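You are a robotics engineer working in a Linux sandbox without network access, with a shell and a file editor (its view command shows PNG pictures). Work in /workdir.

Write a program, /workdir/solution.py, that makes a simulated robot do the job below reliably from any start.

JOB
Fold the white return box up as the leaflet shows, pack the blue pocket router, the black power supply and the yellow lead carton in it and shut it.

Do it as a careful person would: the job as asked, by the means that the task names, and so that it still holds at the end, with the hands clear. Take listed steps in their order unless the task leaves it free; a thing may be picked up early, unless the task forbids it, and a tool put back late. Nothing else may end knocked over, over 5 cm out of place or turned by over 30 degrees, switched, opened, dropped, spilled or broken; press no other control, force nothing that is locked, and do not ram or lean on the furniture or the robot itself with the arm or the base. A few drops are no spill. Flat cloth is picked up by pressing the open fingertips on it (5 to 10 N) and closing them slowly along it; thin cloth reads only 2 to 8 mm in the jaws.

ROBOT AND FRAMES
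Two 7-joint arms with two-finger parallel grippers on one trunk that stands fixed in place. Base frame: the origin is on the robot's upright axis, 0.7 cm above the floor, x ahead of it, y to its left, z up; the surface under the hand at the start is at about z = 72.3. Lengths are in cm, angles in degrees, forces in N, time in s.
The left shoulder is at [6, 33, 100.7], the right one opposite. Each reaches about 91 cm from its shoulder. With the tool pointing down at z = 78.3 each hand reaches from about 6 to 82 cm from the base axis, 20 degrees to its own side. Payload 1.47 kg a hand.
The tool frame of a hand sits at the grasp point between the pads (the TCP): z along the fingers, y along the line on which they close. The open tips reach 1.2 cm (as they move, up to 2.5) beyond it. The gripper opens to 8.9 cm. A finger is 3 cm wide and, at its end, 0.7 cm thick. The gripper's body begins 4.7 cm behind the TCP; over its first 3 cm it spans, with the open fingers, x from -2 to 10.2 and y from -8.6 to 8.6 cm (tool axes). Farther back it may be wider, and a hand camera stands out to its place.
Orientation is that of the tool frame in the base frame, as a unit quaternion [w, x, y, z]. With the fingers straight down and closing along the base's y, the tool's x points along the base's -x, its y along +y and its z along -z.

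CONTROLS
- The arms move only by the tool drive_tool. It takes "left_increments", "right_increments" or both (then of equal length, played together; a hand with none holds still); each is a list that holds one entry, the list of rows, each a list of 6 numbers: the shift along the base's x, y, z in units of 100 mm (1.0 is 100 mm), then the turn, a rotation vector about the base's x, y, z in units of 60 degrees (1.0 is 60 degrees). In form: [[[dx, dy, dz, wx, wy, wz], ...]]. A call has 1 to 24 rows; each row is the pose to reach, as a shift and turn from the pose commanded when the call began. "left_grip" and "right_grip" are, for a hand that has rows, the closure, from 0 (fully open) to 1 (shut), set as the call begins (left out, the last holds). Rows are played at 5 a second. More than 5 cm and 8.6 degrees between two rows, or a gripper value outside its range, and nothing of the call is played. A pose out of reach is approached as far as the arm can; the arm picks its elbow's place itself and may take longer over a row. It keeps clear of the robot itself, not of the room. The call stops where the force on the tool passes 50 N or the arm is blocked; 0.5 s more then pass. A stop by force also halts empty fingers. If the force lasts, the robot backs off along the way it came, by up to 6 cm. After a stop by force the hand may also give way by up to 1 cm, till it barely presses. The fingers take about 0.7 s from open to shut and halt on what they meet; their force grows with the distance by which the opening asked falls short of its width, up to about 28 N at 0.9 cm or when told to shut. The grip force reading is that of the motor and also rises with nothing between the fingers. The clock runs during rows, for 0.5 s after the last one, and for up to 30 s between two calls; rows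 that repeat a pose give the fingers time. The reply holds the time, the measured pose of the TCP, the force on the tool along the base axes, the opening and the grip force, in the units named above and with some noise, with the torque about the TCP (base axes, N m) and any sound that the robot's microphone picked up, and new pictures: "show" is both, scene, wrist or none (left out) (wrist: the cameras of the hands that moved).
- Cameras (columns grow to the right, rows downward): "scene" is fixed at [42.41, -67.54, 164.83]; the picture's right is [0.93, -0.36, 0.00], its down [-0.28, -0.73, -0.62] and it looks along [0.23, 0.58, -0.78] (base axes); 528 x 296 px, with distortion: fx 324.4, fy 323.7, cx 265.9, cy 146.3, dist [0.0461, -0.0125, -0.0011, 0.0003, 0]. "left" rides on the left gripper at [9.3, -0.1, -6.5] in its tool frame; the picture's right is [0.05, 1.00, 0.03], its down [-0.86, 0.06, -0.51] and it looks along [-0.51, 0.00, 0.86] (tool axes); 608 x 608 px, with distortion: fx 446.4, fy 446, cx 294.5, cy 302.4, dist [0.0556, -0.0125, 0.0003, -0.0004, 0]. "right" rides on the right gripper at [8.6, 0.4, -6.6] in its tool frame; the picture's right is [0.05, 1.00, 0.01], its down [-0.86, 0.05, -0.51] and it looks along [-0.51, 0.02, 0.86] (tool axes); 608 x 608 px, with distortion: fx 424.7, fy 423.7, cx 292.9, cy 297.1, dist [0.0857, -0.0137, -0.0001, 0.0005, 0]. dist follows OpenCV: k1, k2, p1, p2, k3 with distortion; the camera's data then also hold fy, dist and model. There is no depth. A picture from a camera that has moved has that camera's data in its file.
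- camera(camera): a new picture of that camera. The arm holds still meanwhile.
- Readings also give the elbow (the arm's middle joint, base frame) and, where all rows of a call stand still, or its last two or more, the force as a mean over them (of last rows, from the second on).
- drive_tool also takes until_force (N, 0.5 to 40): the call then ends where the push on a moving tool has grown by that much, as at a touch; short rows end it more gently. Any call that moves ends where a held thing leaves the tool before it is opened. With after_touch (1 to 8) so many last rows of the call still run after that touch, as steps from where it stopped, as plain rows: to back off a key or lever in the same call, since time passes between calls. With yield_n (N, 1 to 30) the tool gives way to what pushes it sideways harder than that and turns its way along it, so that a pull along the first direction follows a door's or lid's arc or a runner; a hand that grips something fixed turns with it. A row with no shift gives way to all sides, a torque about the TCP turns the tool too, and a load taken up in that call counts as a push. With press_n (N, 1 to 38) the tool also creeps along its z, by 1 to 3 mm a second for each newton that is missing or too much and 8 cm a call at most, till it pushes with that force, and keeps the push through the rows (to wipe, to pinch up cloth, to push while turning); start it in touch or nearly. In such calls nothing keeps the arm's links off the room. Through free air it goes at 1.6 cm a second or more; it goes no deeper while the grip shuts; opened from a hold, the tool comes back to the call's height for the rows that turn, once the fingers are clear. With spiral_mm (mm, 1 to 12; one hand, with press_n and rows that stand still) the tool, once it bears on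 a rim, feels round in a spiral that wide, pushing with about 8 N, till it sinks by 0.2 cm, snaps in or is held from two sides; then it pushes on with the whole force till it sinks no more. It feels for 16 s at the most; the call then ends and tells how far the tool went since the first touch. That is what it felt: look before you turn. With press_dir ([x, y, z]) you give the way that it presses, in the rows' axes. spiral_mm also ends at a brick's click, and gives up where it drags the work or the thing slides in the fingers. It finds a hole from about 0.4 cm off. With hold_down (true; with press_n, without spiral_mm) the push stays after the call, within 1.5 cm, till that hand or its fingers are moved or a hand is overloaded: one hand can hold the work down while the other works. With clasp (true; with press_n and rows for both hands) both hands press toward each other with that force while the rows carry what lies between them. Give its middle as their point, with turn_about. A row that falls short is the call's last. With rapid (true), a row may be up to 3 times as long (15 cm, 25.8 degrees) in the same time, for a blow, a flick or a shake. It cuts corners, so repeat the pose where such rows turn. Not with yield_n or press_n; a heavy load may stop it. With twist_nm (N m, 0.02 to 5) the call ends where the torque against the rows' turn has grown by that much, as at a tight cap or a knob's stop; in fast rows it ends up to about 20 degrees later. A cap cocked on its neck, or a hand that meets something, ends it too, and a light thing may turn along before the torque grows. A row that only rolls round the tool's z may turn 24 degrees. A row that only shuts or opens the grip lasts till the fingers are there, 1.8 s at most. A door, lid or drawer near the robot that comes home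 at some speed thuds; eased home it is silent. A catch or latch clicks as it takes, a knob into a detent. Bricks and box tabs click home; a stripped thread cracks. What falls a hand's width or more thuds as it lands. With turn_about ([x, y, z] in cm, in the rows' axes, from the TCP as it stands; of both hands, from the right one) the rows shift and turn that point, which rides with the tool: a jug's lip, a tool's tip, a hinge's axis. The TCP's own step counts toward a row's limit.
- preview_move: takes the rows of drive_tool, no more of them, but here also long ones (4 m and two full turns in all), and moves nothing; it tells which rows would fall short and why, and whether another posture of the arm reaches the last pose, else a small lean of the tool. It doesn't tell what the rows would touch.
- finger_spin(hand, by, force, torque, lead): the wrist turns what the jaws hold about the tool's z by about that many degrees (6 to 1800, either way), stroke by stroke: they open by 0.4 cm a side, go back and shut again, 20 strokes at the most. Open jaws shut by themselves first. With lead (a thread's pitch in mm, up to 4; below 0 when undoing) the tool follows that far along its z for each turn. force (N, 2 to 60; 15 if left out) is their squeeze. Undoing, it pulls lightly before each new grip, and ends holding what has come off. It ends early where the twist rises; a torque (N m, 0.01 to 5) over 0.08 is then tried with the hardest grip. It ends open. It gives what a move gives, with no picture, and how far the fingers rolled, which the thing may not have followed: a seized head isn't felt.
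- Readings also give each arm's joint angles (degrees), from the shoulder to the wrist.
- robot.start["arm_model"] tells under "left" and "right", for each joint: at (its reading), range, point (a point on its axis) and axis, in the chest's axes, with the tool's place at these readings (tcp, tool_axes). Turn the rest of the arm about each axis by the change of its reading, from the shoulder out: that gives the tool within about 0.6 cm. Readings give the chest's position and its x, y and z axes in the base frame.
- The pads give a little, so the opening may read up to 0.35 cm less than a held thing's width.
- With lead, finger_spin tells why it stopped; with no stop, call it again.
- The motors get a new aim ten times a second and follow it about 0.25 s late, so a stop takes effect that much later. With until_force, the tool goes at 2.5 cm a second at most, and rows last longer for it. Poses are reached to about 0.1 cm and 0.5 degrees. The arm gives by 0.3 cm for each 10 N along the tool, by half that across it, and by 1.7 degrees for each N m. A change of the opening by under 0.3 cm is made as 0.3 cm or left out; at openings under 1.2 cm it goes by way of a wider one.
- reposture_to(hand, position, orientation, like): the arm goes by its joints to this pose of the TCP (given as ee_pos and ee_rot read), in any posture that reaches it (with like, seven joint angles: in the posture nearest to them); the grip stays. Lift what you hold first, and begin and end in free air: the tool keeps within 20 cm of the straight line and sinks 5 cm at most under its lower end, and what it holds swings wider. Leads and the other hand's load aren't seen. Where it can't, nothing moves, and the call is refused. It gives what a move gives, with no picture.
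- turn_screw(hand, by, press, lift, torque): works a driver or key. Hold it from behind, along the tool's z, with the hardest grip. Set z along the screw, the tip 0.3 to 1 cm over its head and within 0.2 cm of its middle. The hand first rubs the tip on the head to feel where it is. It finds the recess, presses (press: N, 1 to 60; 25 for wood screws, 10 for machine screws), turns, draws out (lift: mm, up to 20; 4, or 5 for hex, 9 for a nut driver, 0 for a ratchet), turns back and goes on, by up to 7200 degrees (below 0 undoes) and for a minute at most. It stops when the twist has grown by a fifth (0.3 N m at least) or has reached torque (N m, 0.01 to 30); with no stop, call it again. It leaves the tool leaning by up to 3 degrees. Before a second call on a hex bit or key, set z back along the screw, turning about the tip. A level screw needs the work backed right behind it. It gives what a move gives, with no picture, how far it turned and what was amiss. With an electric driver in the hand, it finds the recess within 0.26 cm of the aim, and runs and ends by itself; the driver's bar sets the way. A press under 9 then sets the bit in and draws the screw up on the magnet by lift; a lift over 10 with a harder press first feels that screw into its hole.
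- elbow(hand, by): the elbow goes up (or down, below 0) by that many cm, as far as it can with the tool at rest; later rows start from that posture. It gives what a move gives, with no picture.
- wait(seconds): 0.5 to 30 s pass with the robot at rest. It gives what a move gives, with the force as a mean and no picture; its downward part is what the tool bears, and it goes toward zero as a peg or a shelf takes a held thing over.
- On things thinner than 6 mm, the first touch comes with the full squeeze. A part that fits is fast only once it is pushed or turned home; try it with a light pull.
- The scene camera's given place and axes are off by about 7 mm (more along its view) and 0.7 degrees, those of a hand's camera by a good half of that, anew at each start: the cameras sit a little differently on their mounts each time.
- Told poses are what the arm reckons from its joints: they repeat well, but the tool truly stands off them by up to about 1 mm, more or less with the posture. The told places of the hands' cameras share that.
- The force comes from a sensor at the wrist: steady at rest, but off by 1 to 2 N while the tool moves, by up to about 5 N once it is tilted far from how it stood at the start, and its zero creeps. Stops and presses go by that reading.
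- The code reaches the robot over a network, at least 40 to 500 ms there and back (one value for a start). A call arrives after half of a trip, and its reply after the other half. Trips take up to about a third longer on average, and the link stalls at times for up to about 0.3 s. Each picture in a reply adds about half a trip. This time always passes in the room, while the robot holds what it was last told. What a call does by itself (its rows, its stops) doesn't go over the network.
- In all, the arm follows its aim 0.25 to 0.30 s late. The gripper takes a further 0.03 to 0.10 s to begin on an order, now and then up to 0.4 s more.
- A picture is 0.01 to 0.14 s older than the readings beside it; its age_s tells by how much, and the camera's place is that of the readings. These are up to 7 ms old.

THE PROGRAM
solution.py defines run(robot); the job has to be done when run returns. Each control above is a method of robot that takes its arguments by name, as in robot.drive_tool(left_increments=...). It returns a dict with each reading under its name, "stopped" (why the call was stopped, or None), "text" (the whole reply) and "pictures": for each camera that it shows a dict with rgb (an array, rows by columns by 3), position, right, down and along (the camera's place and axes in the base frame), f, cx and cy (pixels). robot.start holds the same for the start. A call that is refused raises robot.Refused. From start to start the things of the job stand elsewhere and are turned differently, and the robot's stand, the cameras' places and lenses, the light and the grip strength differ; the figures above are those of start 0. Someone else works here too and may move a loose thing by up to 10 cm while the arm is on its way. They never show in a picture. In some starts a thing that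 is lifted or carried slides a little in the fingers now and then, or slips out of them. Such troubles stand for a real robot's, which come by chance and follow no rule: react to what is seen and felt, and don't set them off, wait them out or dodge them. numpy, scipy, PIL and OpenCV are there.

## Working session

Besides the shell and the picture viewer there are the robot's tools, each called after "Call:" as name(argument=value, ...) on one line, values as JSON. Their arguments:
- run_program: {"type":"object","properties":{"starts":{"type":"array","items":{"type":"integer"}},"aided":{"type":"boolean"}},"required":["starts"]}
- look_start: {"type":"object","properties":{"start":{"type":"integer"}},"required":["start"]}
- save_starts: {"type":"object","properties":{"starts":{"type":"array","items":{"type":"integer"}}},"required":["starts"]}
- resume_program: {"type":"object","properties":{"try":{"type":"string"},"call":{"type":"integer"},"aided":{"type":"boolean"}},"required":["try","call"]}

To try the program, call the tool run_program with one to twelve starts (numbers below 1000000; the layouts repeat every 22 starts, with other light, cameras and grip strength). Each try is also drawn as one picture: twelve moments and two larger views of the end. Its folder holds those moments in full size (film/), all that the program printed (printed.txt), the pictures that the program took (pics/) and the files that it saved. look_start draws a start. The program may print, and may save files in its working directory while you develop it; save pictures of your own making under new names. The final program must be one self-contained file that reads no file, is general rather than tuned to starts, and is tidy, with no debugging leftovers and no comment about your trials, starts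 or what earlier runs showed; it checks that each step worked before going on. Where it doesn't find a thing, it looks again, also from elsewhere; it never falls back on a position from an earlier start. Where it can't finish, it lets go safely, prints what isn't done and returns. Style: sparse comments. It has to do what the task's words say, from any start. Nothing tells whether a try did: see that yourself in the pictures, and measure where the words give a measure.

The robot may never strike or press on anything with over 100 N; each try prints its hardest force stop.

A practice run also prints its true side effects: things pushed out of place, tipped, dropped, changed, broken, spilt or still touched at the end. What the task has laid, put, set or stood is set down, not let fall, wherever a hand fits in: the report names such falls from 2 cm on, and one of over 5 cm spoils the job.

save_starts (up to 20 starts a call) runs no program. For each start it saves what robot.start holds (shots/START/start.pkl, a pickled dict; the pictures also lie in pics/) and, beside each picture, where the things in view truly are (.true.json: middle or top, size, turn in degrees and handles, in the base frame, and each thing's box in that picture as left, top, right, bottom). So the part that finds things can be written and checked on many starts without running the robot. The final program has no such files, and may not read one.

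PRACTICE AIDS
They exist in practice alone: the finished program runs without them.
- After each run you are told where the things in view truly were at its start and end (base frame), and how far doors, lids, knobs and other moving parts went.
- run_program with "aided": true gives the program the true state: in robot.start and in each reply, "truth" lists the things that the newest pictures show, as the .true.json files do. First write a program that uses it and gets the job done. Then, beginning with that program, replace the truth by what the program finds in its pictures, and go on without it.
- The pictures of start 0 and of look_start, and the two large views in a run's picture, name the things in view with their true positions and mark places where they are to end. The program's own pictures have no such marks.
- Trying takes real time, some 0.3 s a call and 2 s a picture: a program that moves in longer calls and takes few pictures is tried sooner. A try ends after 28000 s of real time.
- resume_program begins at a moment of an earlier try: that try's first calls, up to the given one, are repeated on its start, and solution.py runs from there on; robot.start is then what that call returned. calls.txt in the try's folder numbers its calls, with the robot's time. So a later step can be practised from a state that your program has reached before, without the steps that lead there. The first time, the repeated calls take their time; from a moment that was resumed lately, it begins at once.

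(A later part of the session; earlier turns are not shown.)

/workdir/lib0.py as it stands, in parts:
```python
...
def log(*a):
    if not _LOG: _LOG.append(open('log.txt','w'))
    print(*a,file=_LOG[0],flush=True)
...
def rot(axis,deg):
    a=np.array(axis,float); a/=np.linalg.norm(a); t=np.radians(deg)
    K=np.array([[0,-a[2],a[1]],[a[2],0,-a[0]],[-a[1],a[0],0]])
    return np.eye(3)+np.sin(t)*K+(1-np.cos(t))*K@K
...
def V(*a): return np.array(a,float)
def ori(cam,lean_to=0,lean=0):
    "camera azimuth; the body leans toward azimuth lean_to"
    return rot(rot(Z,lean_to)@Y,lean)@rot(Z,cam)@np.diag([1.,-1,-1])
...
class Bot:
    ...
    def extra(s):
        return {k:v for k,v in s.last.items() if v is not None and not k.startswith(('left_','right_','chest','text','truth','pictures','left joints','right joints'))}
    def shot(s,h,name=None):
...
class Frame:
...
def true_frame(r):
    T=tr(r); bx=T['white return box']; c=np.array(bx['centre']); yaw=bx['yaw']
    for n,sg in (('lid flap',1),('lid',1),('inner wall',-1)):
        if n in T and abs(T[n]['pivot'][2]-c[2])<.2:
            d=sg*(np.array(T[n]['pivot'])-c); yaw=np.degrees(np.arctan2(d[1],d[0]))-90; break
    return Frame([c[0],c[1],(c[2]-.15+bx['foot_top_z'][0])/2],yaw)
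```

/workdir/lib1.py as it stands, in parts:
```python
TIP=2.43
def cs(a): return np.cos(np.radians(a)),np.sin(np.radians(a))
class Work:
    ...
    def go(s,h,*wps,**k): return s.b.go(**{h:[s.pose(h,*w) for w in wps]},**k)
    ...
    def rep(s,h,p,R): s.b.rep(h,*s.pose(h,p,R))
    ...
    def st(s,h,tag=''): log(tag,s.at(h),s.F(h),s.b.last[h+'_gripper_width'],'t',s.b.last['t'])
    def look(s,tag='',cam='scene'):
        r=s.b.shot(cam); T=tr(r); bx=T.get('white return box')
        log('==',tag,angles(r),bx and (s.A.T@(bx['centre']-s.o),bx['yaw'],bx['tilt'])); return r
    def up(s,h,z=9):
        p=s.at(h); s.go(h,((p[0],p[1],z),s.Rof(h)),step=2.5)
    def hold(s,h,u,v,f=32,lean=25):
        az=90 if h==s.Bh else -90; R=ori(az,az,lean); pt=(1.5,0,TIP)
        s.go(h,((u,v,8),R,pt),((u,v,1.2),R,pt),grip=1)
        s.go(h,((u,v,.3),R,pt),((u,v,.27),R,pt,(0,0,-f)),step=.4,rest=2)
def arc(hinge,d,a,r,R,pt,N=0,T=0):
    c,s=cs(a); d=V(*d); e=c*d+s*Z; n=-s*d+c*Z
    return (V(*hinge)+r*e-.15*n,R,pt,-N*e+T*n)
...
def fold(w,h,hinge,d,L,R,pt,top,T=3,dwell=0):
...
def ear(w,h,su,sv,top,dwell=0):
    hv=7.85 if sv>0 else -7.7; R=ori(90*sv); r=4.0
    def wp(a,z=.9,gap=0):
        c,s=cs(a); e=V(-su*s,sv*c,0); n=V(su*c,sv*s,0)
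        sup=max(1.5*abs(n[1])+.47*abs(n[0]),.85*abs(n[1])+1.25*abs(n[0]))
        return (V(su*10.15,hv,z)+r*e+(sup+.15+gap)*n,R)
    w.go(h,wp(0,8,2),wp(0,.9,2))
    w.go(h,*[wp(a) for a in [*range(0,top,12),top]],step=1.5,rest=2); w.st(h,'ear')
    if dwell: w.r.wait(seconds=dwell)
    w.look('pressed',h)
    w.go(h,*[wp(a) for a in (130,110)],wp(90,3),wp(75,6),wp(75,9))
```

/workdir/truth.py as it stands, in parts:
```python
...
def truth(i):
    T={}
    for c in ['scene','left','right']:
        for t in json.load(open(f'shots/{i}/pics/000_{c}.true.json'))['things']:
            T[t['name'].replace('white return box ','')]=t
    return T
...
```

```bash
cd /workdir && cat am.py vis0.py truth.py; ls runs runs/015_start7; cat runs/015_start7/calls.txt | tail -40
```

```text
AM={'left': {'at': [24.67, 1.57, 8.91, 114.97, -0.27, 63.5, -146.23], 'range': [[-175.0, 175.0], [-116.0, 118.0], [-175.0, 175.0], [-3.0, 181.0], [-175.0, 175.0], [-95.0, 178.0], [-175.0, 175.0]], 'point': [[6.0, 33.0, 0.0], [6.0, 33.0, 0.0], [6.73, 32.67, 29.29], [11.1, 29.76, 29.15], [39.5, 10.87, 20.79], [39.5, 10.87, 20.79], [45.82, 6.65, 11.09]], 'axis': [[0.0, 0.0, -1.0], [0.4174, 0.9087, 0.0], [-0.0248, 0.0114, -0.9996], [0.5531, 0.8331, -0.0042], [-0.7444, 0.4965, 0.4465], [0.5548, 0.832, 0.0], [0.0002, -0.0001, 1.0]], 'slides': [False, False, False, False, False, False, False], 'tcp': [45.81, 6.66, -3.89], 'tool_axes': [[-1.0, -0.0013, 0.0002], [-0.0013, 1.0, 0.0001], [-0.0002, 0.0001, -1.0]]}, 'right': {'at': [69.22, -43.36, -49.75, 124.88, -31.71, 86.98, -149.54], 'range': [[-175.0, 175.0], [-116.0, 118.0], [-175.0, 175.0], [-3.0, 181.0], [-175.0, 175.0], [-95.0, 178.0], [-175.0, 175.0]], 'point': [[6.0, -33.0, 0.0], [6.0, -33.0, 0.0], [-1.14, -51.81, 21.3], [3.49, -50.92, 23.63], [35.34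, -36.95, 28.44], [35.34, -36.95, 28.44], [41.91, -33.11, 18.75]], 'axis': [[0.0, 0.0, 1.0], [-0.935, 0.3547, 0.0], [-0.2436, -0.6419, 0.7271], [-0.4073, 0.748, 0.524], [0.8614, 0.5053, -0.0519], [-0.5061, 0.8625, -0.0011], [0.0012, -0.0005, -1.0]], 'slides': [False, False, False, False, False, False, False], 'tcp': [41.92, -33.12, 3.77], 'tool_axes': [[-1.0, 0.001, -0.0012], [0.001, 1.0, -0.0005], [0.0012, -0.0005, -1.0]]}}
import numpy as np, cv2
def project(c,P):
    d=np.asarray(P,float)-c['position']; z=d@c['along']
    x=d@c['right']/z; y=d@c['down']/z; r2=x*x+y*y; k1,k2,p1,p2,k3=c['dist']
    g=1+k1*r2+k2*r2*r2+k3*r2**3
    u=c['f']*(x*g+2*p1*x*y+p2*(r2+2*x*x))+c['cx']; v=c['fy']*(y*g+p1*(r2+2*y*y)+2*p2*x*y)+c['cy']
    bad=(z<=0)|(r2>2.2)
    return np.stack([np.where(bad,-1e4,u),np.where(bad,-1e4,v)],-1)
def ortho(c,o,ex,ey,xr,yr,s):
    xs=np.arange(xr[0],xr[1],1/s); ys=np.arange(yr[0],yr[1],1/s)
    P=np.array(o)+xs[None,:,None]*np.array(ex)+ys[:,None,None]*np.array(ey)
    m=project(c,P).astype('f4')
    return cv2.remap(np.ascontiguousarray(c['rgb'][...,::-1]),m[...,0],m[...,1],cv2.INTER_CUBIC)
def grid(im,xr,yr,s,d=1,lab=2):
    o=im.copy()
    for x in range(int(np.ceil(xr[0])),int(xr[1])+1):
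        if x%d==0: cv2.line(o,(int((x-xr[0])*s),0),(int((x-xr[0])*s),im.shape[0]),(255,80,0) if x%5 else (0,0,255),1)
    for y in range(int(np.ceil(yr[0])),int(yr[1])+1):
        if y%d==0: cv2.line(o,(0,int((y-yr[0])*s)),(im.shape[1],int((y-yr[0])*s)),(255,80,0) if y%5 else (0,0,255),1)
    o=cv2.addWeighted(o,.25,im,.75,0)
    for x in range(int(np.ceil(xr[0])),int(xr[1])+1):
        if x%lab==0: cv2.putText(o,str(x),(int((x-xr[0])*s)-5,12),0,.4,(0,0,255),1)
    for y in range(int(np.ceil(yr[0])),int(yr[1])+1):
        if y%lab==0: cv2.putText(o,str(y),(0,int((y-yr[0])*s)+4),0,.4,(0,0,255),1)
    return o
import json, pickle, numpy as np
def truth(i):
    T={}
    for c in ['scene','left','right']:
        for t in json.load(open(f'shots/{i}/pics/000_{c}.true.json'))['things']:
            T[t['name'].replace('white return box ','')]=t
    return T
def start(i): return pickle.load(open(f'shots/{i}/start.pkl','rb'))
runs:
003_start1
004_start7
005_start7
006_start7
007_start7
008_start7
009_start7
010_start7
011_start7
012_start7
013_start14
013_start7
013_start9
014_start7
015_start7

runs/015_start7:
calls.txt
film
film.png
log.txt
pics
printed.txt
solution.py
12 44.9 s camera
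13 48.0 s drive_tool
14 48.3 s camera
15 51.9 s drive_tool
16 55.3 s drive_tool
17 58.4 s drive_tool
18 60.2 s drive_tool
19 63.5 s drive_tool
20 66.2 s drive_tool
21 66.5 s camera
22 68.8 s drive_tool
23 69.1 s camera
24 72.1 s drive_tool
25 76.4 s drive_tool
26 76.7 s camera
27 78.8 s drive_tool
28 79.2 s camera
29 81.9 s drive_tool
30 86.2 s drive_tool
31 86.5 s camera
32 88.5 s drive_tool
33 89.0 s camera
34 91.3 s drive_tool
35 94.6 s drive_tool
36 97.3 s drive_tool
37 100.2 s drive_tool
38 104.7 s drive_tool
39 107.5 s wait
40 107.9 s camera
41 109.9 s drive_tool
42 110.2 s camera
43 113.1 s drive_tool
44 117.5 s drive_tool
45 120.4 s wait
46 120.7 s camera
47 122.8 s drive_tool
48 123.1 s camera
49 125.7 s drive_tool
50 129.2 s drive_tool
51 131.1 s drive_tool
```

View /workdir/runs/015_start7/film.png

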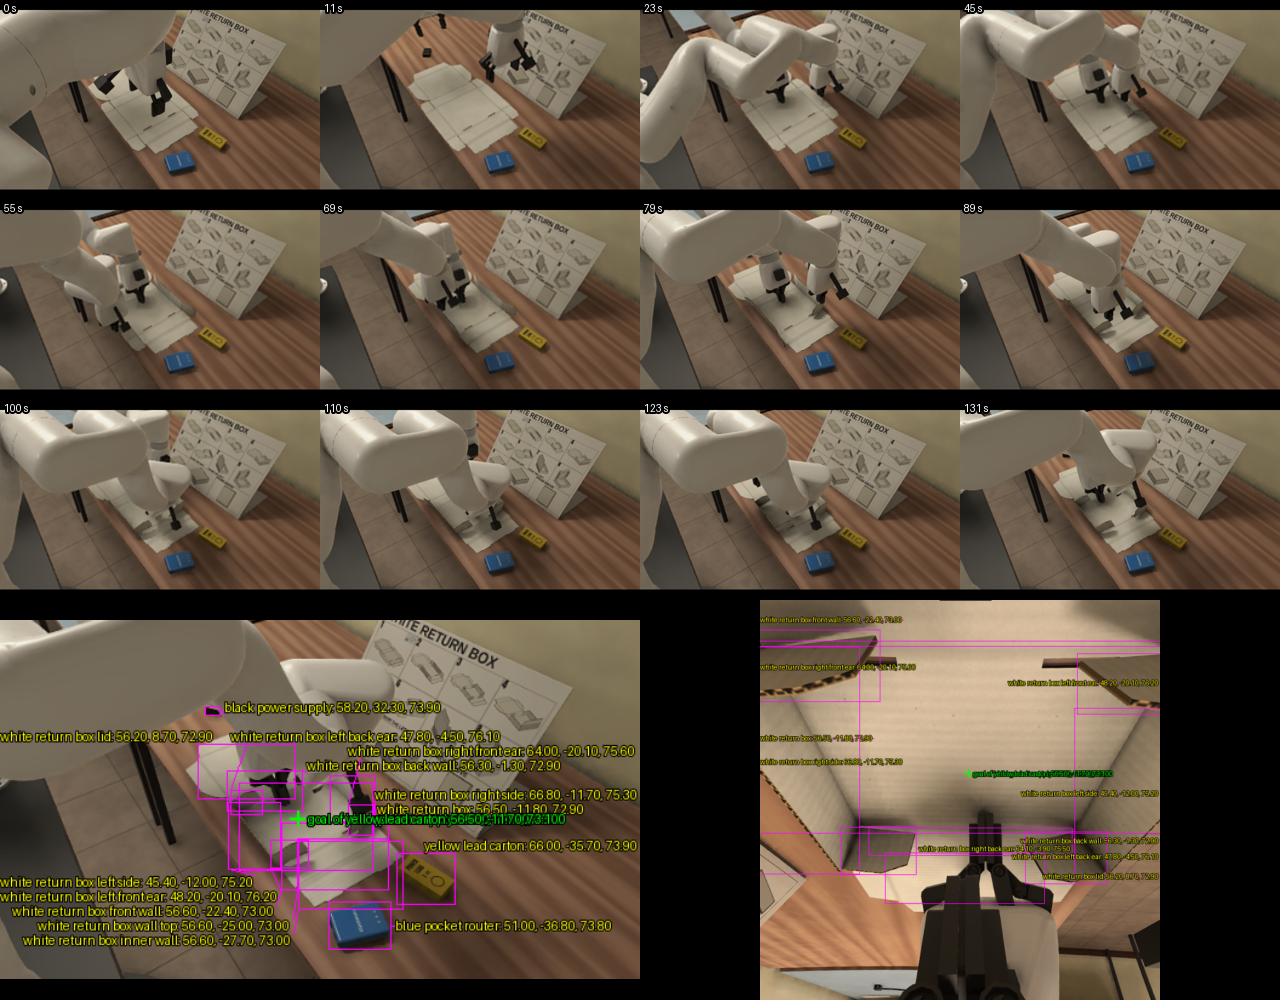

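```bash
cd /workdir && ls v pics start0/pics; cat runs/015_start7/log.txt; cat runs/015_start7/printed.txt | head -50
```

```text
pics:

start0/pics:
000_left.json
000_left.png
000_right.json
000_right.png
000_scene.json
000_scene.png

v:
a.png
b.png
scenes.png
w0.png
w1.png
w2.png
w3.png
rep left [ 15.42   4.86  -0.03 114.83  29.08  55.68  92.58] 2.1171987173628182e-06 [18.2, 4.8, -2.8, 115.0, 29.3, 55.5, 92.6] [ 0.03 -0.01 -0.02] {'t': 5.6}
rep right [10.32 16.37  0.   95.27 -0.   68.36 97.47] 0.0012601114750044864 [11.4, 16.5, -1.2, 95.2, 0.2, 68.5, 97.1] [-0.02 -0.01 -0.06] {'t': 11.5}
edge [15.36 -1.05  0.08] [12.44 -0.3   0.58] 0.0 t 23.1
30 [14.61 -1.08  2.4 ] [11.49 -1.23  1.45] 0.0 t 26.2
90 [10.69 -0.97  4.3 ] [ 3.49 -0.72  1.42] 0.0 t 31.0
top [ 7.38 -0.97  2.56] [ 3.82 -0.93 13.96] 0.0 t 33.7
== pressed {'right side': 150, 'right front ear': -43, 'right back ear': -43} (array([-0.1 ,  0.  ,  0.12]), 3.0, 0)
== side {'right side': 89, 'right back ear': -20, 'right front ear': -20} (array([-0.1 ,  0.  ,  0.12]), 3.0, 0)
edge [-15.27  -0.99   0.03] [-12.91  -1.07   1.11] 0.0 t 55.3
30 [-14.42  -1.05   2.53] [-11.72  -2.84   1.83] 0.0 t 58.4
90 [-10.53  -0.93   4.34] [-3.17  0.74  0.39] 0.0 t 63.5
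top [-6.91 -0.91  2.37] [-7.47 -1.46 15.81] 0.0 t 66.2
== pressed {'left side': 147, 'left front ear': -28, 'left back ear': -28, 'right side': 89, 'right back ear': -20, 'right front ear': -20} (array([0.4 , 0.08, 0.12]), 4.0, 0)
== side {'left side': 77, 'right side': 89, 'left back ear': -11, 'right back ear': -20, 'left front ear': -11, 'right front ear': -20} (array([0.4 , 0.08, 0.12]), 4.0, 0)
ear [ 7.09 -4.7   0.95] [-0.03 -0.35 -0.24] 0.0 t 76.4
== pressed {'right front ear': 150, 'right side': 85, 'left side': 77, 'left back ear': -11, 'right back ear': -20, 'left front ear': -11} (array([0.3 , 0.08, 0.12]), 4.0, 0)
== ear {'right front ear': 80, 'right side': 84, 'left side': 77, 'left back ear': -11, 'right back ear': -20, 'left front ear': -11} (array([0.3 , 0.08, 0.12]), 4.0, 0)
ear [-6.88 -4.76  1.02] [ 0.67 -0.25 -0.12] 0.0 t 86.2
== pressed {'left front ear': 155, 'left side': 73, 'right side': 84, 'left back ear': -11, 'right back ear': -20, 'right front ear': 80} (array([0.3 , 0.08, 0.12]), 4.0, 0)
== ear {'left front ear': 83, 'right side': 84, 'left side': 68, 'right back ear': -20, 'left back ear': -11, 'right front ear': 80} (array([0.3 , 0.08, 0.12]), 4.0, 0)
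ear [7.21 4.59 0.97] [-0.33  0.3  -0.35] 0.0 t 104.7
== pressed {'right back ear': 155, 'right side': 85, 'right front ear': 80, 'left front ear': 83, 'left side': 68, 'left back ear': -11} (array([0.3 , 0.08, 0.12]), 4.0, 0)
== ear {'right front ear': 80, 'left front ear': 83, 'right back ear': 89, 'right side': 85, 'left side': 68, 'left back ear': -11} (array([0.3 , 0.08, 0.12]), 4.0, 0)
  ! {'stopped': 'stopped in row 8 (left hand): the force on the tool passed its limit at 78 N (the readings are from after the ', 't': '113.1', 'stops so far': '1, the hardest at 78 N'}
  ! {'t': '117.5', 'stops so far': '1, the hardest at 78 N'}
ear [-7.19  4.6   1.08] [ 0.63  0.18 -0.45] 0.0 t 117.5
== pressed {'left back ear': 170, 'left side': 69, 'left front ear': 83, 'right front ear': 80, 'right side': 85} (array([ 1.37, -0.57,  0.12]), 1.0, 0)
  ! {'t': '122.8', 'stops so far': '1, the hardest at 78 N'}
== ear {'left front ear': 83, 'left back ear': 98, 'right front ear': 80, 'left side': 69, 'right side': 85} (array([ 1.37, -0.57,  0.12]), 1.0, 0)
  ! {'t': '125.7', 'stops so far': '1, the hardest at 78 N'}
  ! {'t': '129.2', 'stops so far': '1, the hardest at 78 N'}
  ! {'t': '131.1', 'stops so far': '1, the hardest at 78 N'}
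end [ 1.26 -3.58 11.12] [ 0.31  0.18 -0.5 ] 0.0 t 131.1
```

View /workdir/v/a.png

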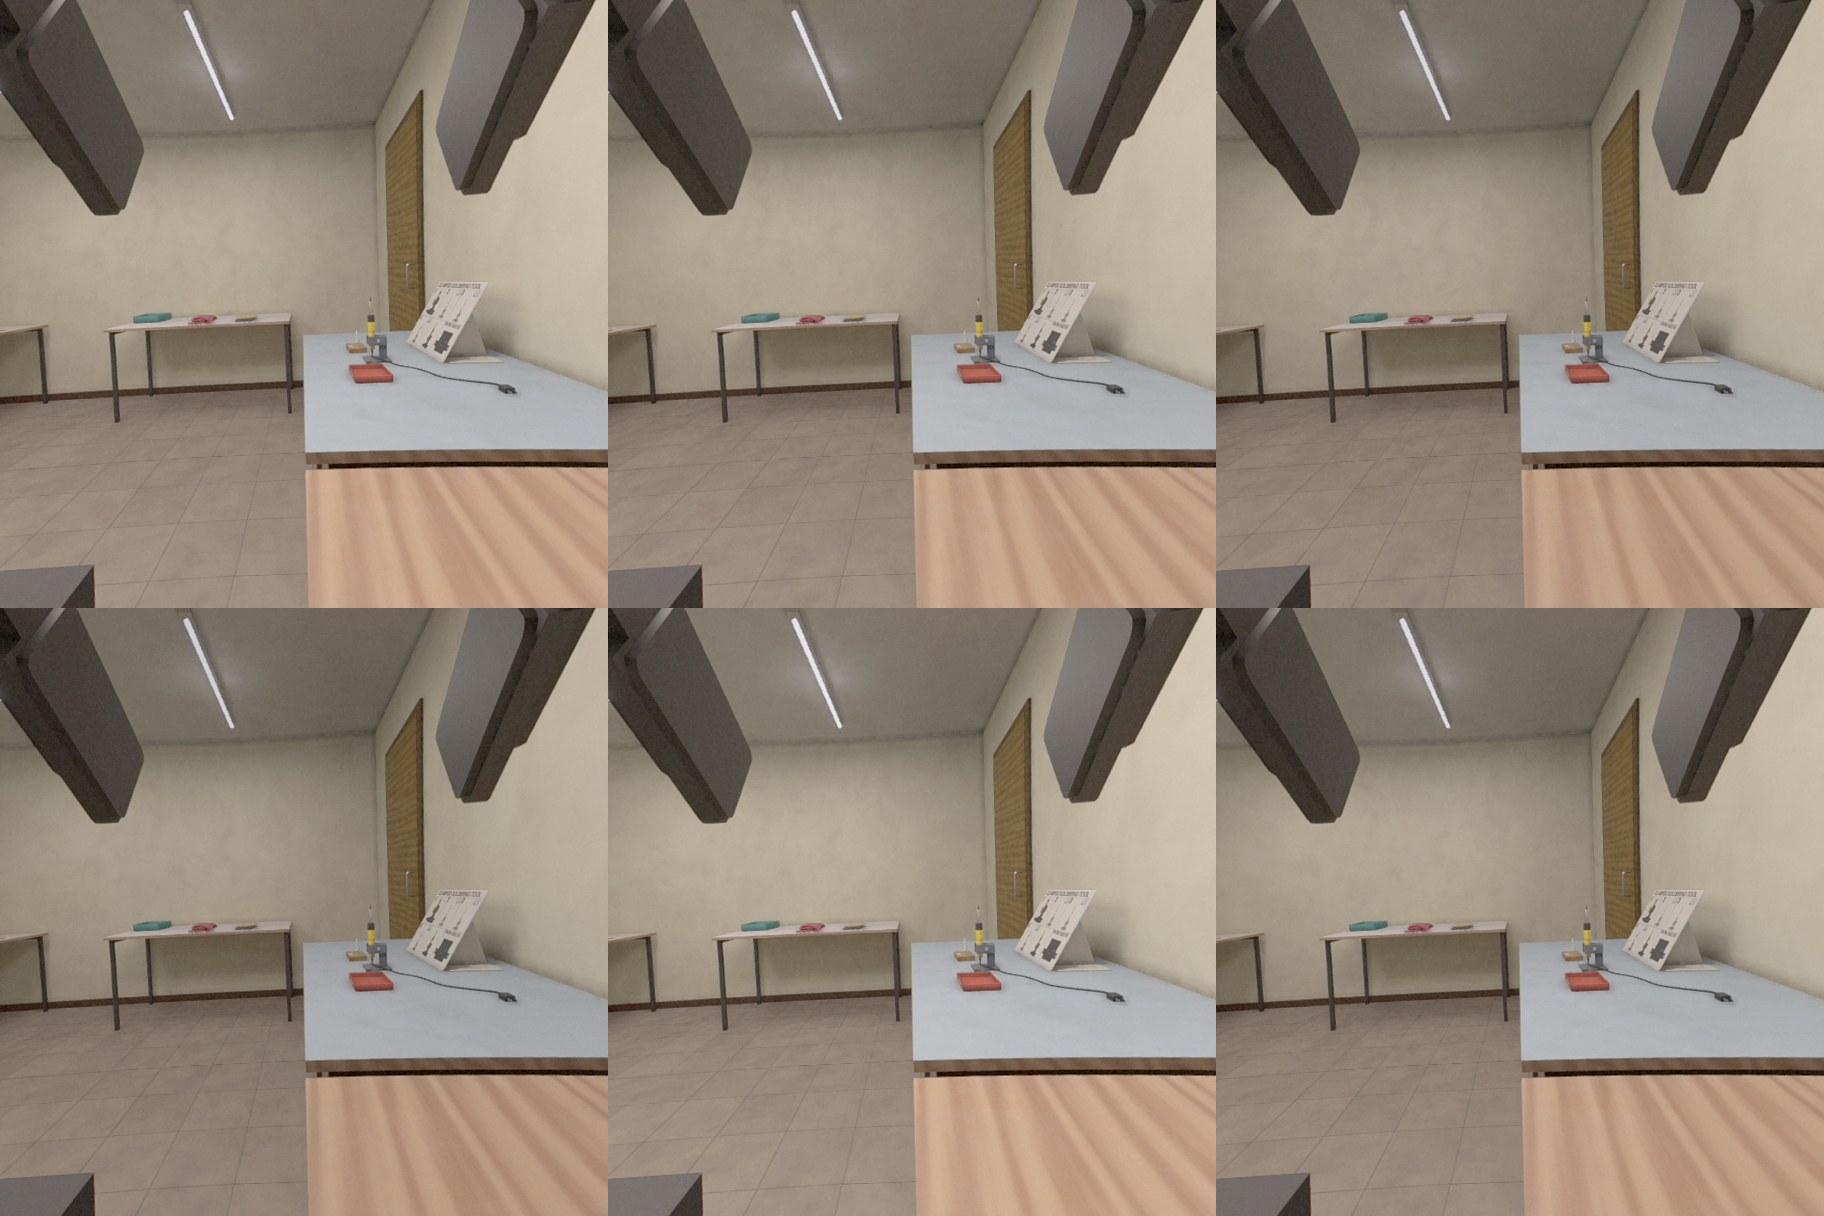

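```bash
cd /workdir; ls runs/003_start1 runs/003_start1/pics runs/004_start7 | head -70; python3 -c "
from truth import *
T=truth(7)
for k,v in T.items(): print(k,v)
" | cut -c1-420
```

```text
runs/003_start1:
calls.txt
film
film.png
pics
printed.txt
solution.py

runs/003_start1/pics:
000_left.json
000_left.png
000_right.json
000_right.png
000_scene.json
000_scene.png
002_left.json
002_left.png
004_left.json
004_left.png
007_left.json
007_left.png
009_left.json
009_left.png
011_left.json
011_left.png
014_left.json
014_left.png

runs/004_start7:
calls.txt
film
film.png
g0.pkl
g1.pkl
g2.pkl
g3.pkl
g4.pkl
g5.pkl
log.txt
pics
printed.txt
solution.py
top0.pkl
top1.pkl
top2.pkl
top3.pkl
top4.pkl
white return box {'name': 'white return box', 'centre': [55.1, -11.3, 72.9], 'size': [20.3, 16.3, 0.3], 'yaw': 3.0, 'tilt': 0, 'foot_top_z': [72.8, 73.1], 'box': [446, 228, 619, 423]}
blue pocket router {'name': 'blue pocket router', 'centre': [51.0, -36.8, 73.8], 'size': [5.8, 8.6, 2.1], 'yaw': 72.0, 'tilt': 0, 'foot_top_z': [72.8, 74.9], 'box': [236, 256, 316, 352]}
inside {'name': 'white return box inside', 'top': [55.1, -11.1, 73.1], 'size': [17.6, 12.6], 'yaw': 3.0}
black power supply {'name': 'black power supply', 'centre': [58.2, 32.3, 73.9], 'size': [3.7, 6.7, 2.3], 'yaw': -36.0, 'tilt': 0, 'foot_top_z': [72.8, 75.1]}
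yellow lead carton {'name': 'yellow lead carton', 'centre': [66.0, -35.7, 73.9], 'size': [4.4, 8.7, 2.2], 'yaw': 14.0, 'tilt': 0, 'foot_top_z': [72.8, 75.0], 'box': [248, 398, 338, 458]}
left lid wing {'name': 'white return box left lid wing', 'centre': [42.6, 8.9, 72.9], 'handles': [[41.2, 9.9, 72.9]], 'moves': 'turns', 'axis': [-0.05, 1.0, 0.0], 'pivot': [44.4, 8.7, 72.9], 'now': 0.0, 'shut_open': [90.0, 0.0]}
lid {'name': 'white return box lid', 'centre': [54.1, 9.2, 72.9], 'moves': 'turns', 'axis': [1.0, 0.05, 0.0], 'pivot': [54.5, 1.5, 72.9], 'now': 0.0, 'shut_open': [90.0, 0.0]}
left back ear {'name': 'white return box left back ear', 'centre': [42.1, -1.5, 72.9], 'handles': [[43.0, 0.6, 72.9]], 'moves': 'turns', 'axis': [1.0, 0.05, 0.0], 'pivot': [42.2, -4.1, 72.9], 'now': 0.0, 'shut_open': [90.0, 0.0]}
back wall {'name': 'white return box back wall', 'centre': [54.6, -0.8, 72.9], 'moves': 'turns', 'axis': [1.0, 0.05, 0.0], 'pivot': [54.7, -3.2, 72.9], 'now': -0.0, 'shut_open': [90.0, 0.0], 'box': [608, 381, 619, 414]}
lid flap {'name': 'white return box lid flap', 'centre': [53.6, 18.7, 72.9], 'handles': [[53.5, 19.9, 72.9]], 'moves': 'turns', 'axis': [1.0, 0.05, 0.0], 'pivot': [53.7, 16.8, 72.9], 'now': 0.0, 'shut_open': [90.0, 0.0]}
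left side {'name': 'white return box left side', 'centre': [42.6, -12.0, 72.9], 'moves': 'turns', 'axis': [-0.05, 1.0, 0.0], 'pivot': [45.0, -11.8, 72.9], 'now': 0.0, 'shut_open': [90.0, 0.0], 'box': [462, 171, 620, 242]}
right lid wing {'name': 'white return box right lid wing', 'centre': [65.6, 10.1, 72.9], 'handles': [[66.8, 11.2, 72.9]], 'moves': 'turns', 'axis': [0.05, -1.0, 0.0], 'pivot': [63.8, 9.7, 72.9], 'now': 0.0, 'shut_open': [90.0, 0.0]}
right back ear {'name': 'white return box right back ear', 'centre': [67.1, -0.2, 72.9], 'handles': [[66.6, 1.8, 72.9]], 'moves': 'turns', 'axis': [1.0, 0.05, 0.0], 'pivot': [67.3, -2.9, 72.9], 'now': 0.0, 'shut_open': [90.0, 0.0], 'box': [596, 414, 620, 447]}
left front ear {'name': 'white return box left front ear', 'centre': [43.2, -22.7, 72.9], 'handles': [[44.3, -24.9, 72.9]], 'moves': 'turns', 'axis': [-1.0, -0.05, 0.0], 'pivot': [43.0, -19.8, 72.9], 'now': -0.0, 'shut_open': [90.0, 0.0], 'box': [394, 189, 468, 244]}
inner wall {'name': 'white return box inner wall', 'centre': [55.9, -27.1, 72.9], 'handles': [[56.0, -28.7, 72.9]], 'moves': 'turns', 'axis': [-1.0, -0.05, 0.0], 'pivot': [55.8, -24.8, 72.9], 'now': 0.0, 'shut_open': [90.0, 0.0], 'box': [346, 249, 399, 420]}
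wall top {'name': 'white return box wall top', 'centre': [55.8, -24.5, 72.9], 'moves': 'turns', 'axis': [-1.0, -0.05, 0.0], 'pivot': [55.8, -24.2, 72.9], 'now': -0.0, 'shut_open': [90.0, 0.0], 'box': [397, 248, 406, 419]}
```

```bash
cd /workdir && python3 -c "
import cv2,numpy as np
ims=[cv2.imread(f'runs/003_start1/pics/{i:03d}_left.png') for i in (2,4)]
cv2.imwrite('v/a.png',cv2.resize(np.hstack(ims),None,fx=1.4,fy=1.4,interpolation=cv2.INTER_CUBIC))"
```

```text
(no output)
```

View /workdir/v/a.png

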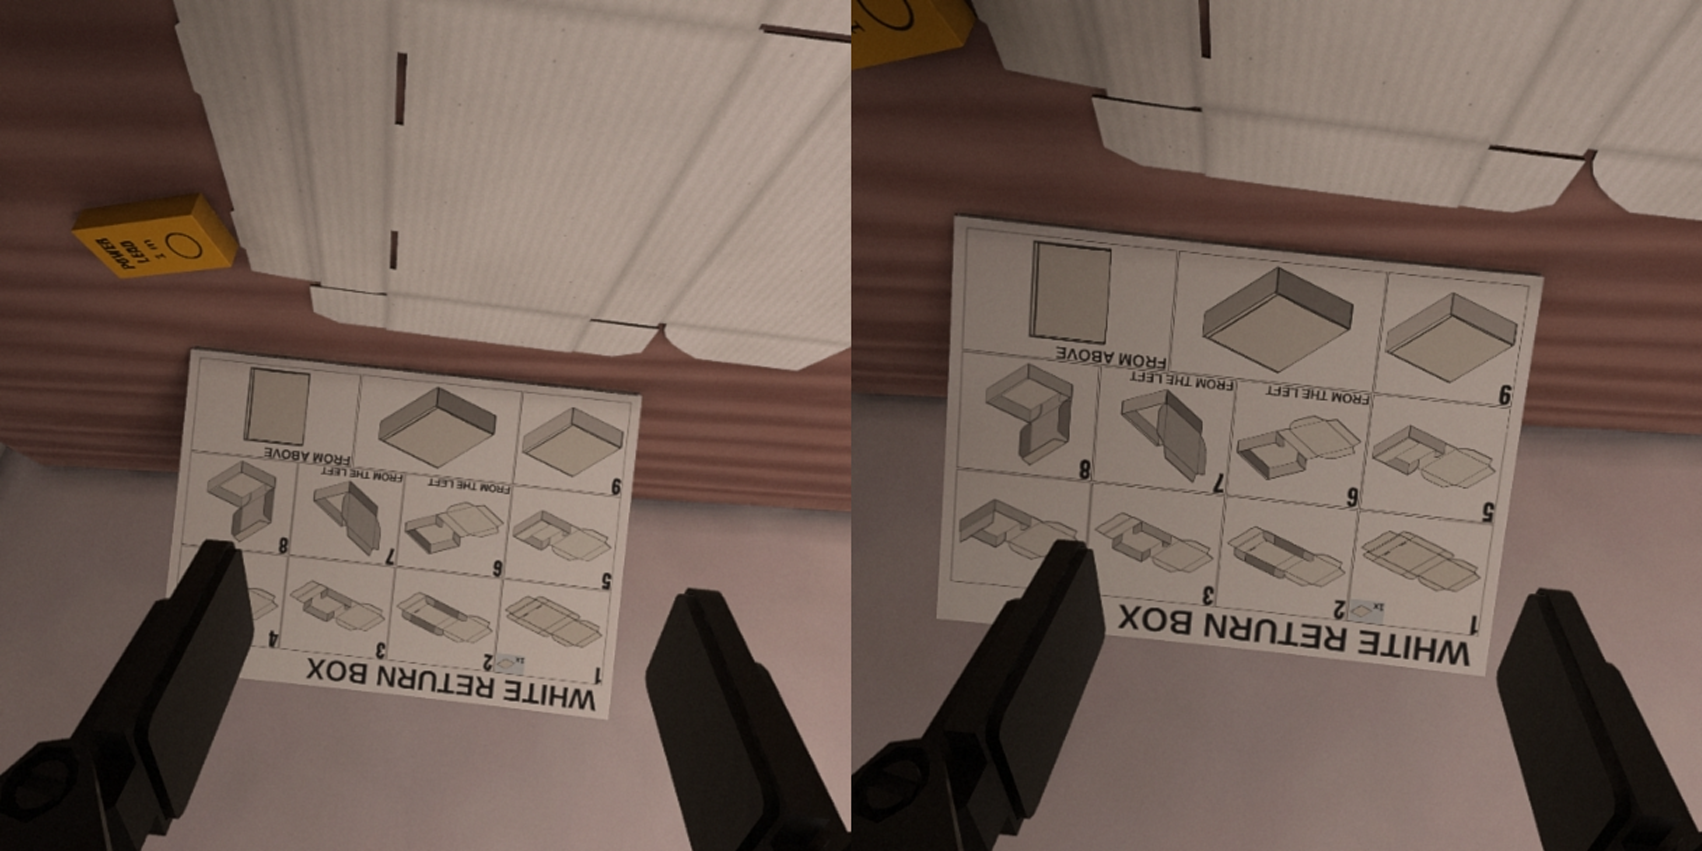

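```bash
cd /workdir && sed -i "s/'pictures','left joints','right joints'))/'pictures','left joints','right joints','stops so far'))/" lib0.py && sed -i 's/w.go(h,wp(0,8,2),wp(0,.9,2))/w.go(h,wp(0,8,3),wp(0,5.5,3)); w.go(h,wp(0,.9,3),step=1.2)/' lib1.py && cat > exp.py <<'E'
def run(robot):
    w=Work(robot,true_frame(robot.start)); F,B=w.Fh,w.Bh
    w.rep(B,(0,22,22),ori(90,90,25)); w.rep(F,(5,-12,22),ori(-90))
    w.hold(B,0,5.5)
    for s in (1,-1):
        fold(w,F,(s*10.15,-1,.15),(s,0,0),4.7,rot(Y,s)@ori(-90),(0,s*.47,TIP),140,4,20 if s>0 else 30); w.look('side')
    for s in (1,-1):
        ear(w,F,s,-1,158); w.look('ear')
    w.hold(F,0,-5); w.up(B)
    for s in (1,-1):
        ear(w,B,s,1,158); w.look('ear')
    w.hold(B,0,5.5,lean=30); w.up(F); w.st(F,'end'); w.look('end',F)
    log(w.o,w.A,w.b.cmd)
E
cat lib0.py am.py lib1.py exp.py > solution.py
```

```text
(no output)
```

Call:
run_program(starts=[7], aided=true)

```text
start 7: the program ran to its end; ended at 173 s after 55 calls; force stops 0; side effects: return box is still touched; picture: runs/016_start7/film.png
truly, at the start (base frame, cm): white return box middle [55.1, -11.3, 72.9], turned 3.0 degrees; blue pocket router middle [51.0, -36.8, 73.8], turned 72.0 degrees; white return box inside top [55.1, -11.1, 73.1], turned 3.0 degrees; black power supply middle [58.2, 32.3, 73.9], turned -36.0 degrees; yellow lead carton middle [66.0, -35.7, 73.9], turned 14.0 degrees; white return box left lid wing middle [42.6, 8.9, 72.9], turned to 0.0 degrees (shut 90.0, open 0.0); white return box lid middle [54.1, 9.2, 72.9], turned to 0.0 degrees (shut 90.0, open 0.0); white return box left back ear middle [42.1, -1.5, 72.9], turned to 0.0 degrees (shut 90.0, open 0.0); white return box back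 wall middle [54.6, -0.8, 72.9], turned to -0.0 degrees (shut 90.0, open 0.0); white return box lid flap middle [53.6, 18.7, 72.9], turned to 0.0 degrees (shut 90.0, open 0.0); white return box left side middle [42.6, -12.0, 72.9], turned to 0.0 degrees (shut 90.0, open 0.0); white return box right lid wing middle [65.6, 10.1, 72.9], turned to 0.0 degrees (shut 90.0, open 0.0); white return box right back ear middle [67.1, -0.2, 72.9], turned to 0.0 degrees (shut 90.0, open 0.0); white return box left front ear middle [43.2, -22.7, 72.9], turned to -0.0 degrees (shut 90.0, open 0.0); white return box inner wall middle [55.9, -27.1, 72.9], turned to 0.0 degrees (shut 90.0, open 0.0); white return box wall top middle [55.8, -24.5, 72.9], turned to -0.0 degrees (shut 90.0, open 0.0)
truly, at the end (base frame, cm): white return box middle [55.4, -11.3, 72.9], turned 3.0 degrees; blue pocket router middle [51.0, -36.8, 73.8], turned 72.0 degrees; white return box inside top [55.4, -11.1, 73.1], turned 3.0 degrees; yellow lead carton middle [66.0, -35.7, 73.9], turned 14.0 degrees; white return box back wall middle [54.7, -0.8, 73.0], turned to 0.1 degrees (shut 90.0, open 0.0); white return box left back ear middle [46.7, -3.7, 75.9], turned to 84.4 degrees (shut 90.0, open 0.0); white return box right back ear middle [63.1, -2.6, 75.9], turned to 81.0 degrees (shut 90.0, open 0.0); white return box left front ear middle [47.9, -19.8, 76.0], turned to 85.6 degrees (shut 90.0, open 0.0); white return box left side middle [44.6, -11.9, 75.2], turned to 74.4 degrees (shut 90.0, open 0.0); white return box right front ear middle [63.9, -19.0, 76.0], turned to 81.2 degrees (shut 90.0, open 0.0); white return box right side middle [66.2, -10.6, 75.2], turned to 73.9 degrees (shut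 90.0, open 0.0); white return box front wall middle [56.0, -21.8, 73.0], turned to 0.0 degrees (shut 90.0, open 0.0); white return box wall top middle [56.2, -24.5, 73.0], turned to -0.0 degrees (shut 90.0, open 0.0); white return box lid middle [54.1, 9.2, 73.0], turned to -0.1 degrees (shut 90.0, open 0.0); white return box inner wall middle [56.3, -27.1, 73.0], turned to -0.0 degrees (shut 90.0, open 0.0); white return box left lid wing middle [42.6, 8.8, 73.0], turned to -0.0 degrees (shut 90.0, open 0.0)
truly, parts that move: white return box left lid wing turns from 90 (shut) to 0 (open) degrees: 0 at the start, 0 to 0 on the way, -0 at the end; white return box lid turns from 90 (shut) to 0 (open) degrees: 0 at the start, -0.1 to 0 on the way, -0.1 at the end; white return box left back ear turns from 90 (shut) to 0 (open) degrees: 0 at the start, -4.5 to 156.4 on the way, 84.4 at the end; white return box back wall turns from 90 (shut) to 0 (open) degrees: -0 at the start, -0 to 0.1 on the way, 0.1 at the end; white return box lid flap turns from 90 (shut) to 0 (open) degrees: 0 at the start, 0 to 0 on the way, 0 at the end; white return box left side turns from 90 (shut) to 0 (open) degrees: 0 at the start, 0 to 136.7 on the way, 74.4 at the end; white return box right lid wing turns from 90 (shut) to 0 (open) degrees: 0 at the start, 0 to 0 on the way, -0 at the end; white return box right back ear turns from 90 (shut) to 0 (open) degrees: 0 at the start, -5 to 150.9 on the way, 81 at the end
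```

```bash
cd /workdir && d=$(ls -d runs/* | tail -1); cat $d/log.txt; tail -3 $d/calls.txt
```

```text
rep left [ 15.42   4.86  -0.03 114.83  29.08  55.68  92.58] 2.1171987173628182e-06 [18.2, 4.9, -2.8, 114.8, 29.2, 55.6, 92.5] [ 0.06 -0.02  0.  ] {'t': 5.6}
rep right [10.32 16.37  0.   95.27 -0.   68.36 97.47] 0.0012601114750044864 [13.4, 16.6, -3.5, 95.1, 1.1, 68.5, 96.7] [-0.   -0.   -0.05] {'t': 11.5}
edge [15.37 -1.07  0.08] [12.92 -0.31  0.58] 0.0 t 23.2
30 [14.63 -1.11  2.39] [11.71 -1.5   1.66] 0.0 t 26.3
90 [10.65 -0.98  4.29] [ 3.42 -0.36  1.27] 0.0 t 31.1
top [ 7.76 -0.98  3.01] [ 2.74 -0.37  4.98] 0.0 t 33.4
== pressed {'right side': 137, 'right back ear': -5, 'right front ear': -5} (array([-0.1 ,  0.  ,  0.12]), 3.0, 0)
== side {'right side': 82, 'right back ear': -1, 'right front ear': -1} (array([-0.1 ,  0.  ,  0.12]), 3.0, 0)
edge [-15.27  -1.04   0.05] [-11.8   -0.95  -0.06] 0.0 t 64.8
30 [-14.43  -1.08   2.55] [-10.57  -1.84   1.23] 0.0 t 67.8
90 [-10.57  -0.96   4.38] [-3.1   0.96  0.13] 0.0 t 72.8
top [-7.47 -0.9   3.03] [-2.05  0.03  5.25] 0.0 t 75.1
== pressed {'left side': 137, 'left back ear': -4, 'left front ear': -4, 'right side': 82, 'right back ear': -1, 'right front ear': -1} (array([ 0.3 , -0.01,  0.12]), 3.0, 0)
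== side {'left side': 81, 'left back ear': -1, 'right side': 82, 'right back ear': -1, 'left front ear': -1, 'right front ear': -1} (array([ 0.3 , -0.01,  0.12]), 3.0, 0)
ear [ 7.2  -4.63  0.96] [-0.06 -0.33 -0.12] 0.0 t 118.1
== pressed {'right front ear': 151, 'right side': 78, 'left side': 81, 'left back ear': -1, 'right back ear': -1, 'left front ear': -1} (array([ 0.3 , -0.01,  0.12]), 3.0, 0)
== ear {'right front ear': 81, 'left side': 81, 'left back ear': -1, 'right side': 74, 'right back ear': -1, 'left front ear': -1} (array([ 0.3 , -0.01,  0.12]), 3.0, 0)
ear [-7.03 -4.65  0.98] [ 0.68 -0.25 -0.3 ] 0.0 t 129.7
== pressed {'left front ear': 158, 'left side': 78, 'left back ear': -1, 'right side': 74, 'right back ear': -1, 'right front ear': 81} (array([ 0.3 , -0.01,  0.12]), 3.0, 0)
== ear {'left front ear': 86, 'left side': 75, 'left back ear': -1, 'right side': 74, 'right back ear': -1, 'right front ear': 81} (array([ 0.3 , -0.01,  0.12]), 3.0, 0)
ear [7.04 4.78 0.89] [-0.32  0.38 -0.34] 0.0 t 149.5
== pressed {'right back ear': 151, 'right side': 78, 'left front ear': 86, 'right front ear': 81, 'left side': 75, 'left back ear': -1} (array([ 0.3 , -0.01,  0.12]), 3.0, 0)
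== ear {'left front ear': 86, 'right back ear': 81, 'right front ear': 81, 'left side': 75, 'right side': 74, 'left back ear': -1} (array([ 0.3 , -0.01,  0.12]), 3.0, 0)
ear [-7.21  4.77  0.93] [ 0.53  0.12 -0.31] 0.0 t 161.9
== pressed {'left back ear': 156, 'left side': 76, 'left front ear': 86, 'right front ear': 81, 'right side': 74} (array([ 0.3 , -0.01,  0.12]), 3.0, 0)
== ear {'left front ear': 86, 'left back ear': 84, 'right front ear': 81, 'left side': 74, 'right side': 74} (array([ 0.3 , -0.01,  0.12]), 3.0, 0)
end [ 0.12 -3.69  9.05] [ 0.09 -0.1  -0.4 ] 0.0 t 172.6
== end {'left back ear': 84, 'right back ear': 81, 'left front ear': 86, 'left side': 74, 'right front ear': 81, 'right side': 74} (array([ 0.3 , -0.01,  0.12]), 3.0, 0)
[ 55.1  -11.3   72.78] [[ 1.   -0.05  0.  ]
 [ 0.05  1.    0.  ]
 [ 0.    0.    1.  ]] {'left': (array([53.89, -5.33, 73.24]), array([[-0.06,  1.  , -0.  ],
       [ 0.87,  0.05, -0.48],
       [-0.48, -0.03, -0.88]])), 'right': (array([ 55.4 , -15.96,  83.98]), array([[ 0.05, -1.  , -0.02],
       [-0.91, -0.05,  0.42],
       [-0.42, -0.01, -0.91]]))}
53 170.8 s drive_tool
54 172.6 s drive_tool
55 172.9 s camera
```

```bash
cd /workdir && cat >> lib1.py <<'E'
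def roll(phi,r,R,px,T=0):
    c,s=cs(90+phi/2); H=V(0,-8.15-.7*c,4.85+.7*s)
    return arc(H,(0,-1,0),90+phi,r,R,(px,0,TIP),0,T)
def front_up(w,h):
    H=(0,-8.15,.15); d=V(0,-1,0); R=ori(-90,-90,1); pt=V(-1.5,0,TIP); e=V(0,-17.85,0)
    w.go(h,(e+.8*d+9*Z,R,pt),(e+.8*d+Z,R,pt),grip=1)
    w.go(h,(e+.6*d,R,pt,-Z),(e,R,pt,-Z),(e,R,pt,-9*d-.5*Z),step=.3,rest=2); w.st(h,'edge')
    w.go(h,*[arc(H,d,a,9.7-.12*min(1,a/20)**2,R,pt,9,3.5*min(1,a/20)) for a in (0,1,2,4,7,10,15,20,25,30)],rest=2); w.st(h,'30'); w.look('30',h)
    w.go(h,arc(H,d,22,10.3,R,pt),arc(H,d,3,10.6,R,pt),rest=1); w.look('rest',h)
E
cat > exp.py <<'E'
def run(robot):
    w=Work(robot,Frame([55.4,-11.3,72.78],3)); F,B=w.Fh,w.Bh
    front_up(w,F)
    H=(0,-8.15,.15); d=V(0,-1,0); R=ori(-90,-90,25); pt=V(-1.5,0,TIP)
    w.go(F,((0,-18.5,.2),R,pt),((0,-17.4,.2),R,pt),((0,-16.5,1.2),R,pt),step=.5,rest=2); w.st(F); w.look('under',F)
    w.go(F,*[arc(H,d,a,8,ori(-90,-90,25-a*.25),pt) for a in range(15,91,7)],rest=2); w.st(F); w.look('85',F)
    R=ori(-90)
    for ph in ([10,20,30],[45,60],[75,90]):
        w.go(F,*[roll(p,3.5,R,-1.5,4) for p in ph],rest=2); w.st(F); w.look(ph[-1],F)
    R=ori(-90,90,4)
    for ph in ([90,105,120],[135,150],[160,170],[180],[190]):
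        w.go(F,*[roll(p,3.4,R,1.5,5) for p in ph],rest=2,step=1); w.st(F); w.look(ph[-1],F)
    w.go(F,((0,-3,2),R),((0,-4,10),R)); w.look('free',F); w.look('free')
E
cat lib0.py am.py lib1.py exp.py > solution.py
cat > L <<'E'
#!/bin/bash
cd /workdir; d=$(ls -d runs/* | tail -1); echo $d; cat $d/log.txt | sed "s/'//g; s/array//g; s/left/L/g; s/right/R/g; s/front/fr/g; s/back/bk/g; s/  */ /g"; tail -1 $d/calls.txt
E
chmod +x L
```

```text
(no output)
```

Call:
resume_program(try="016_start7", call=54, aided=true)

```text
start 7: the program ran to its end; ended at 215 s after 29 calls; force stops 0; side effects: return box is still touched; picture: runs/017_start7/film.png
truly, at the start (base frame, cm): white return box middle [55.1, -11.3, 72.9], turned 3.0 degrees; blue pocket router middle [51.0, -36.8, 73.8], turned 72.0 degrees; white return box inside top [55.1, -11.1, 73.1], turned 3.0 degrees; black power supply middle [58.2, 32.3, 73.9], turned -36.0 degrees; yellow lead carton middle [66.0, -35.7, 73.9], turned 14.0 degrees; white return box left lid wing middle [42.6, 8.9, 72.9], turned to 0.0 degrees (shut 90.0, open 0.0); white return box lid middle [54.1, 9.2, 72.9], turned to 0.0 degrees (shut 90.0, open 0.0); white return box left back ear middle [42.1, -1.5, 72.9], turned to 0.0 degrees (shut 90.0, open 0.0); white return box back wall middle [54.6, -0.8, 72.9], turned to -0.0 degrees (shut 90.0, open 0.0); white return box lid flap middle [53.6, 18.7, 72.9], turned to 0.0 degrees (shut 90.0, open 0.0); white return box left side middle [42.6, -12.0, 72.9], turned to 0.0 degrees (shut 90.0, open 0.0); white return box right lid wing middle [65.6, 10.1, 72.9], turned to 0.0 degrees (shut 90.0, open 0.0); white return box right back ear middle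 [67.1, -0.2, 72.9], turned to 0.0 degrees (shut 90.0, open 0.0); white return box left front ear middle [43.2, -22.7, 72.9], turned to -0.0 degrees (shut 90.0, open 0.0); white return box inner wall middle [55.9, -27.1, 72.9], turned to 0.0 degrees (shut 90.0, open 0.0); white return box wall top middle [55.8, -24.5, 72.9], turned to -0.0 degrees (shut 90.0, open 0.0)
truly, at the end (base frame, cm): white return box middle [55.4, -11.2, 72.9], turned 3.0 degrees; blue pocket router middle [51.0, -36.8, 73.8], turned 72.0 degrees; white return box inside top [55.4, -11.1, 73.1], turned 3.0 degrees; black power supply middle [58.2, 32.3, 73.9], turned -36.0 degrees; yellow lead carton middle [66.0, -35.7, 73.9], turned 14.0 degrees; white return box back wall middle [54.8, -0.7, 73.0], turned to 0.0 degrees (shut 90.0, open 0.0); white return box left back ear middle [46.7, -3.7, 75.9], turned to 84.4 degrees (shut 90.0, open 0.0); white return box right back ear middle [63.2, -2.5, 75.9], turned to 81.0 degrees (shut 90.0, open 0.0); white return box left side middle [44.6, -11.9, 75.2], turned to 74.4 degrees (shut 90.0, open 0.0); white return box right side middle [66.2, -10.6, 75.2], turned to 73.9 degrees (shut 90.0, open 0.0); white return box left front ear middle [47.9, -19.7, 76.0], turned to 85.6 degrees (shut 90.0, open 0.0); white return box right front ear middle [63.9, -19.0, 76.0], turned to 81.2 degrees (shut 90.0, open 0.0); white return box front wall middle [56.0, -21.7, 72.9], turned to -0.0 degrees (shut 90.0, open 0.0); white return box wall top middle [56.2, -24.4, 73.0], turned to 4.0 degrees (shut 90.0, open 0.0); white return box lid middle [54.2, 9.3, 73.0], turned to -0.1 degrees (shut 90.0, open 0.0); white return box inner wall middle [56.3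, -27.1, 73.1], turned to -1.6 degrees (shut 90.0, open 0.0)
truly, parts that move: white return box left lid wing turns from 90 (shut) to 0 (open) degrees: 0 at the start, 0 to 0 on the way, -0 at the end; white return box lid turns from 90 (shut) to 0 (open) degrees: 0 at the start, -0.1 to 0 on the way, -0.1 at the end; white return box left back ear turns from 90 (shut) to 0 (open) degrees: 0 at the start, -4.5 to 156.4 on the way, 84.4 at the end; white return box back wall turns from 90 (shut) to 0 (open) degrees: -0 at the start, -0 to 0.1 on the way, 0 at the end; white return box lid flap turns from 90 (shut) to 0 (open) degrees: 0 at the start, 0 to 0 on the way, 0 at the end; white return box left side turns from 90 (shut) to 0 (open) degrees: 0 at the start, 0 to 136.7 on the way, 74.4 at the end; white return box right lid wing turns from 90 (shut) to 0 (open) degrees: 0 at the start, 0 to 0 on the way, -0 at the end; white return box right back ear turns from 90 (shut) to 0 (open) degrees: 0 at the start, -5 to 150.9 on the way, 81 at the end
```

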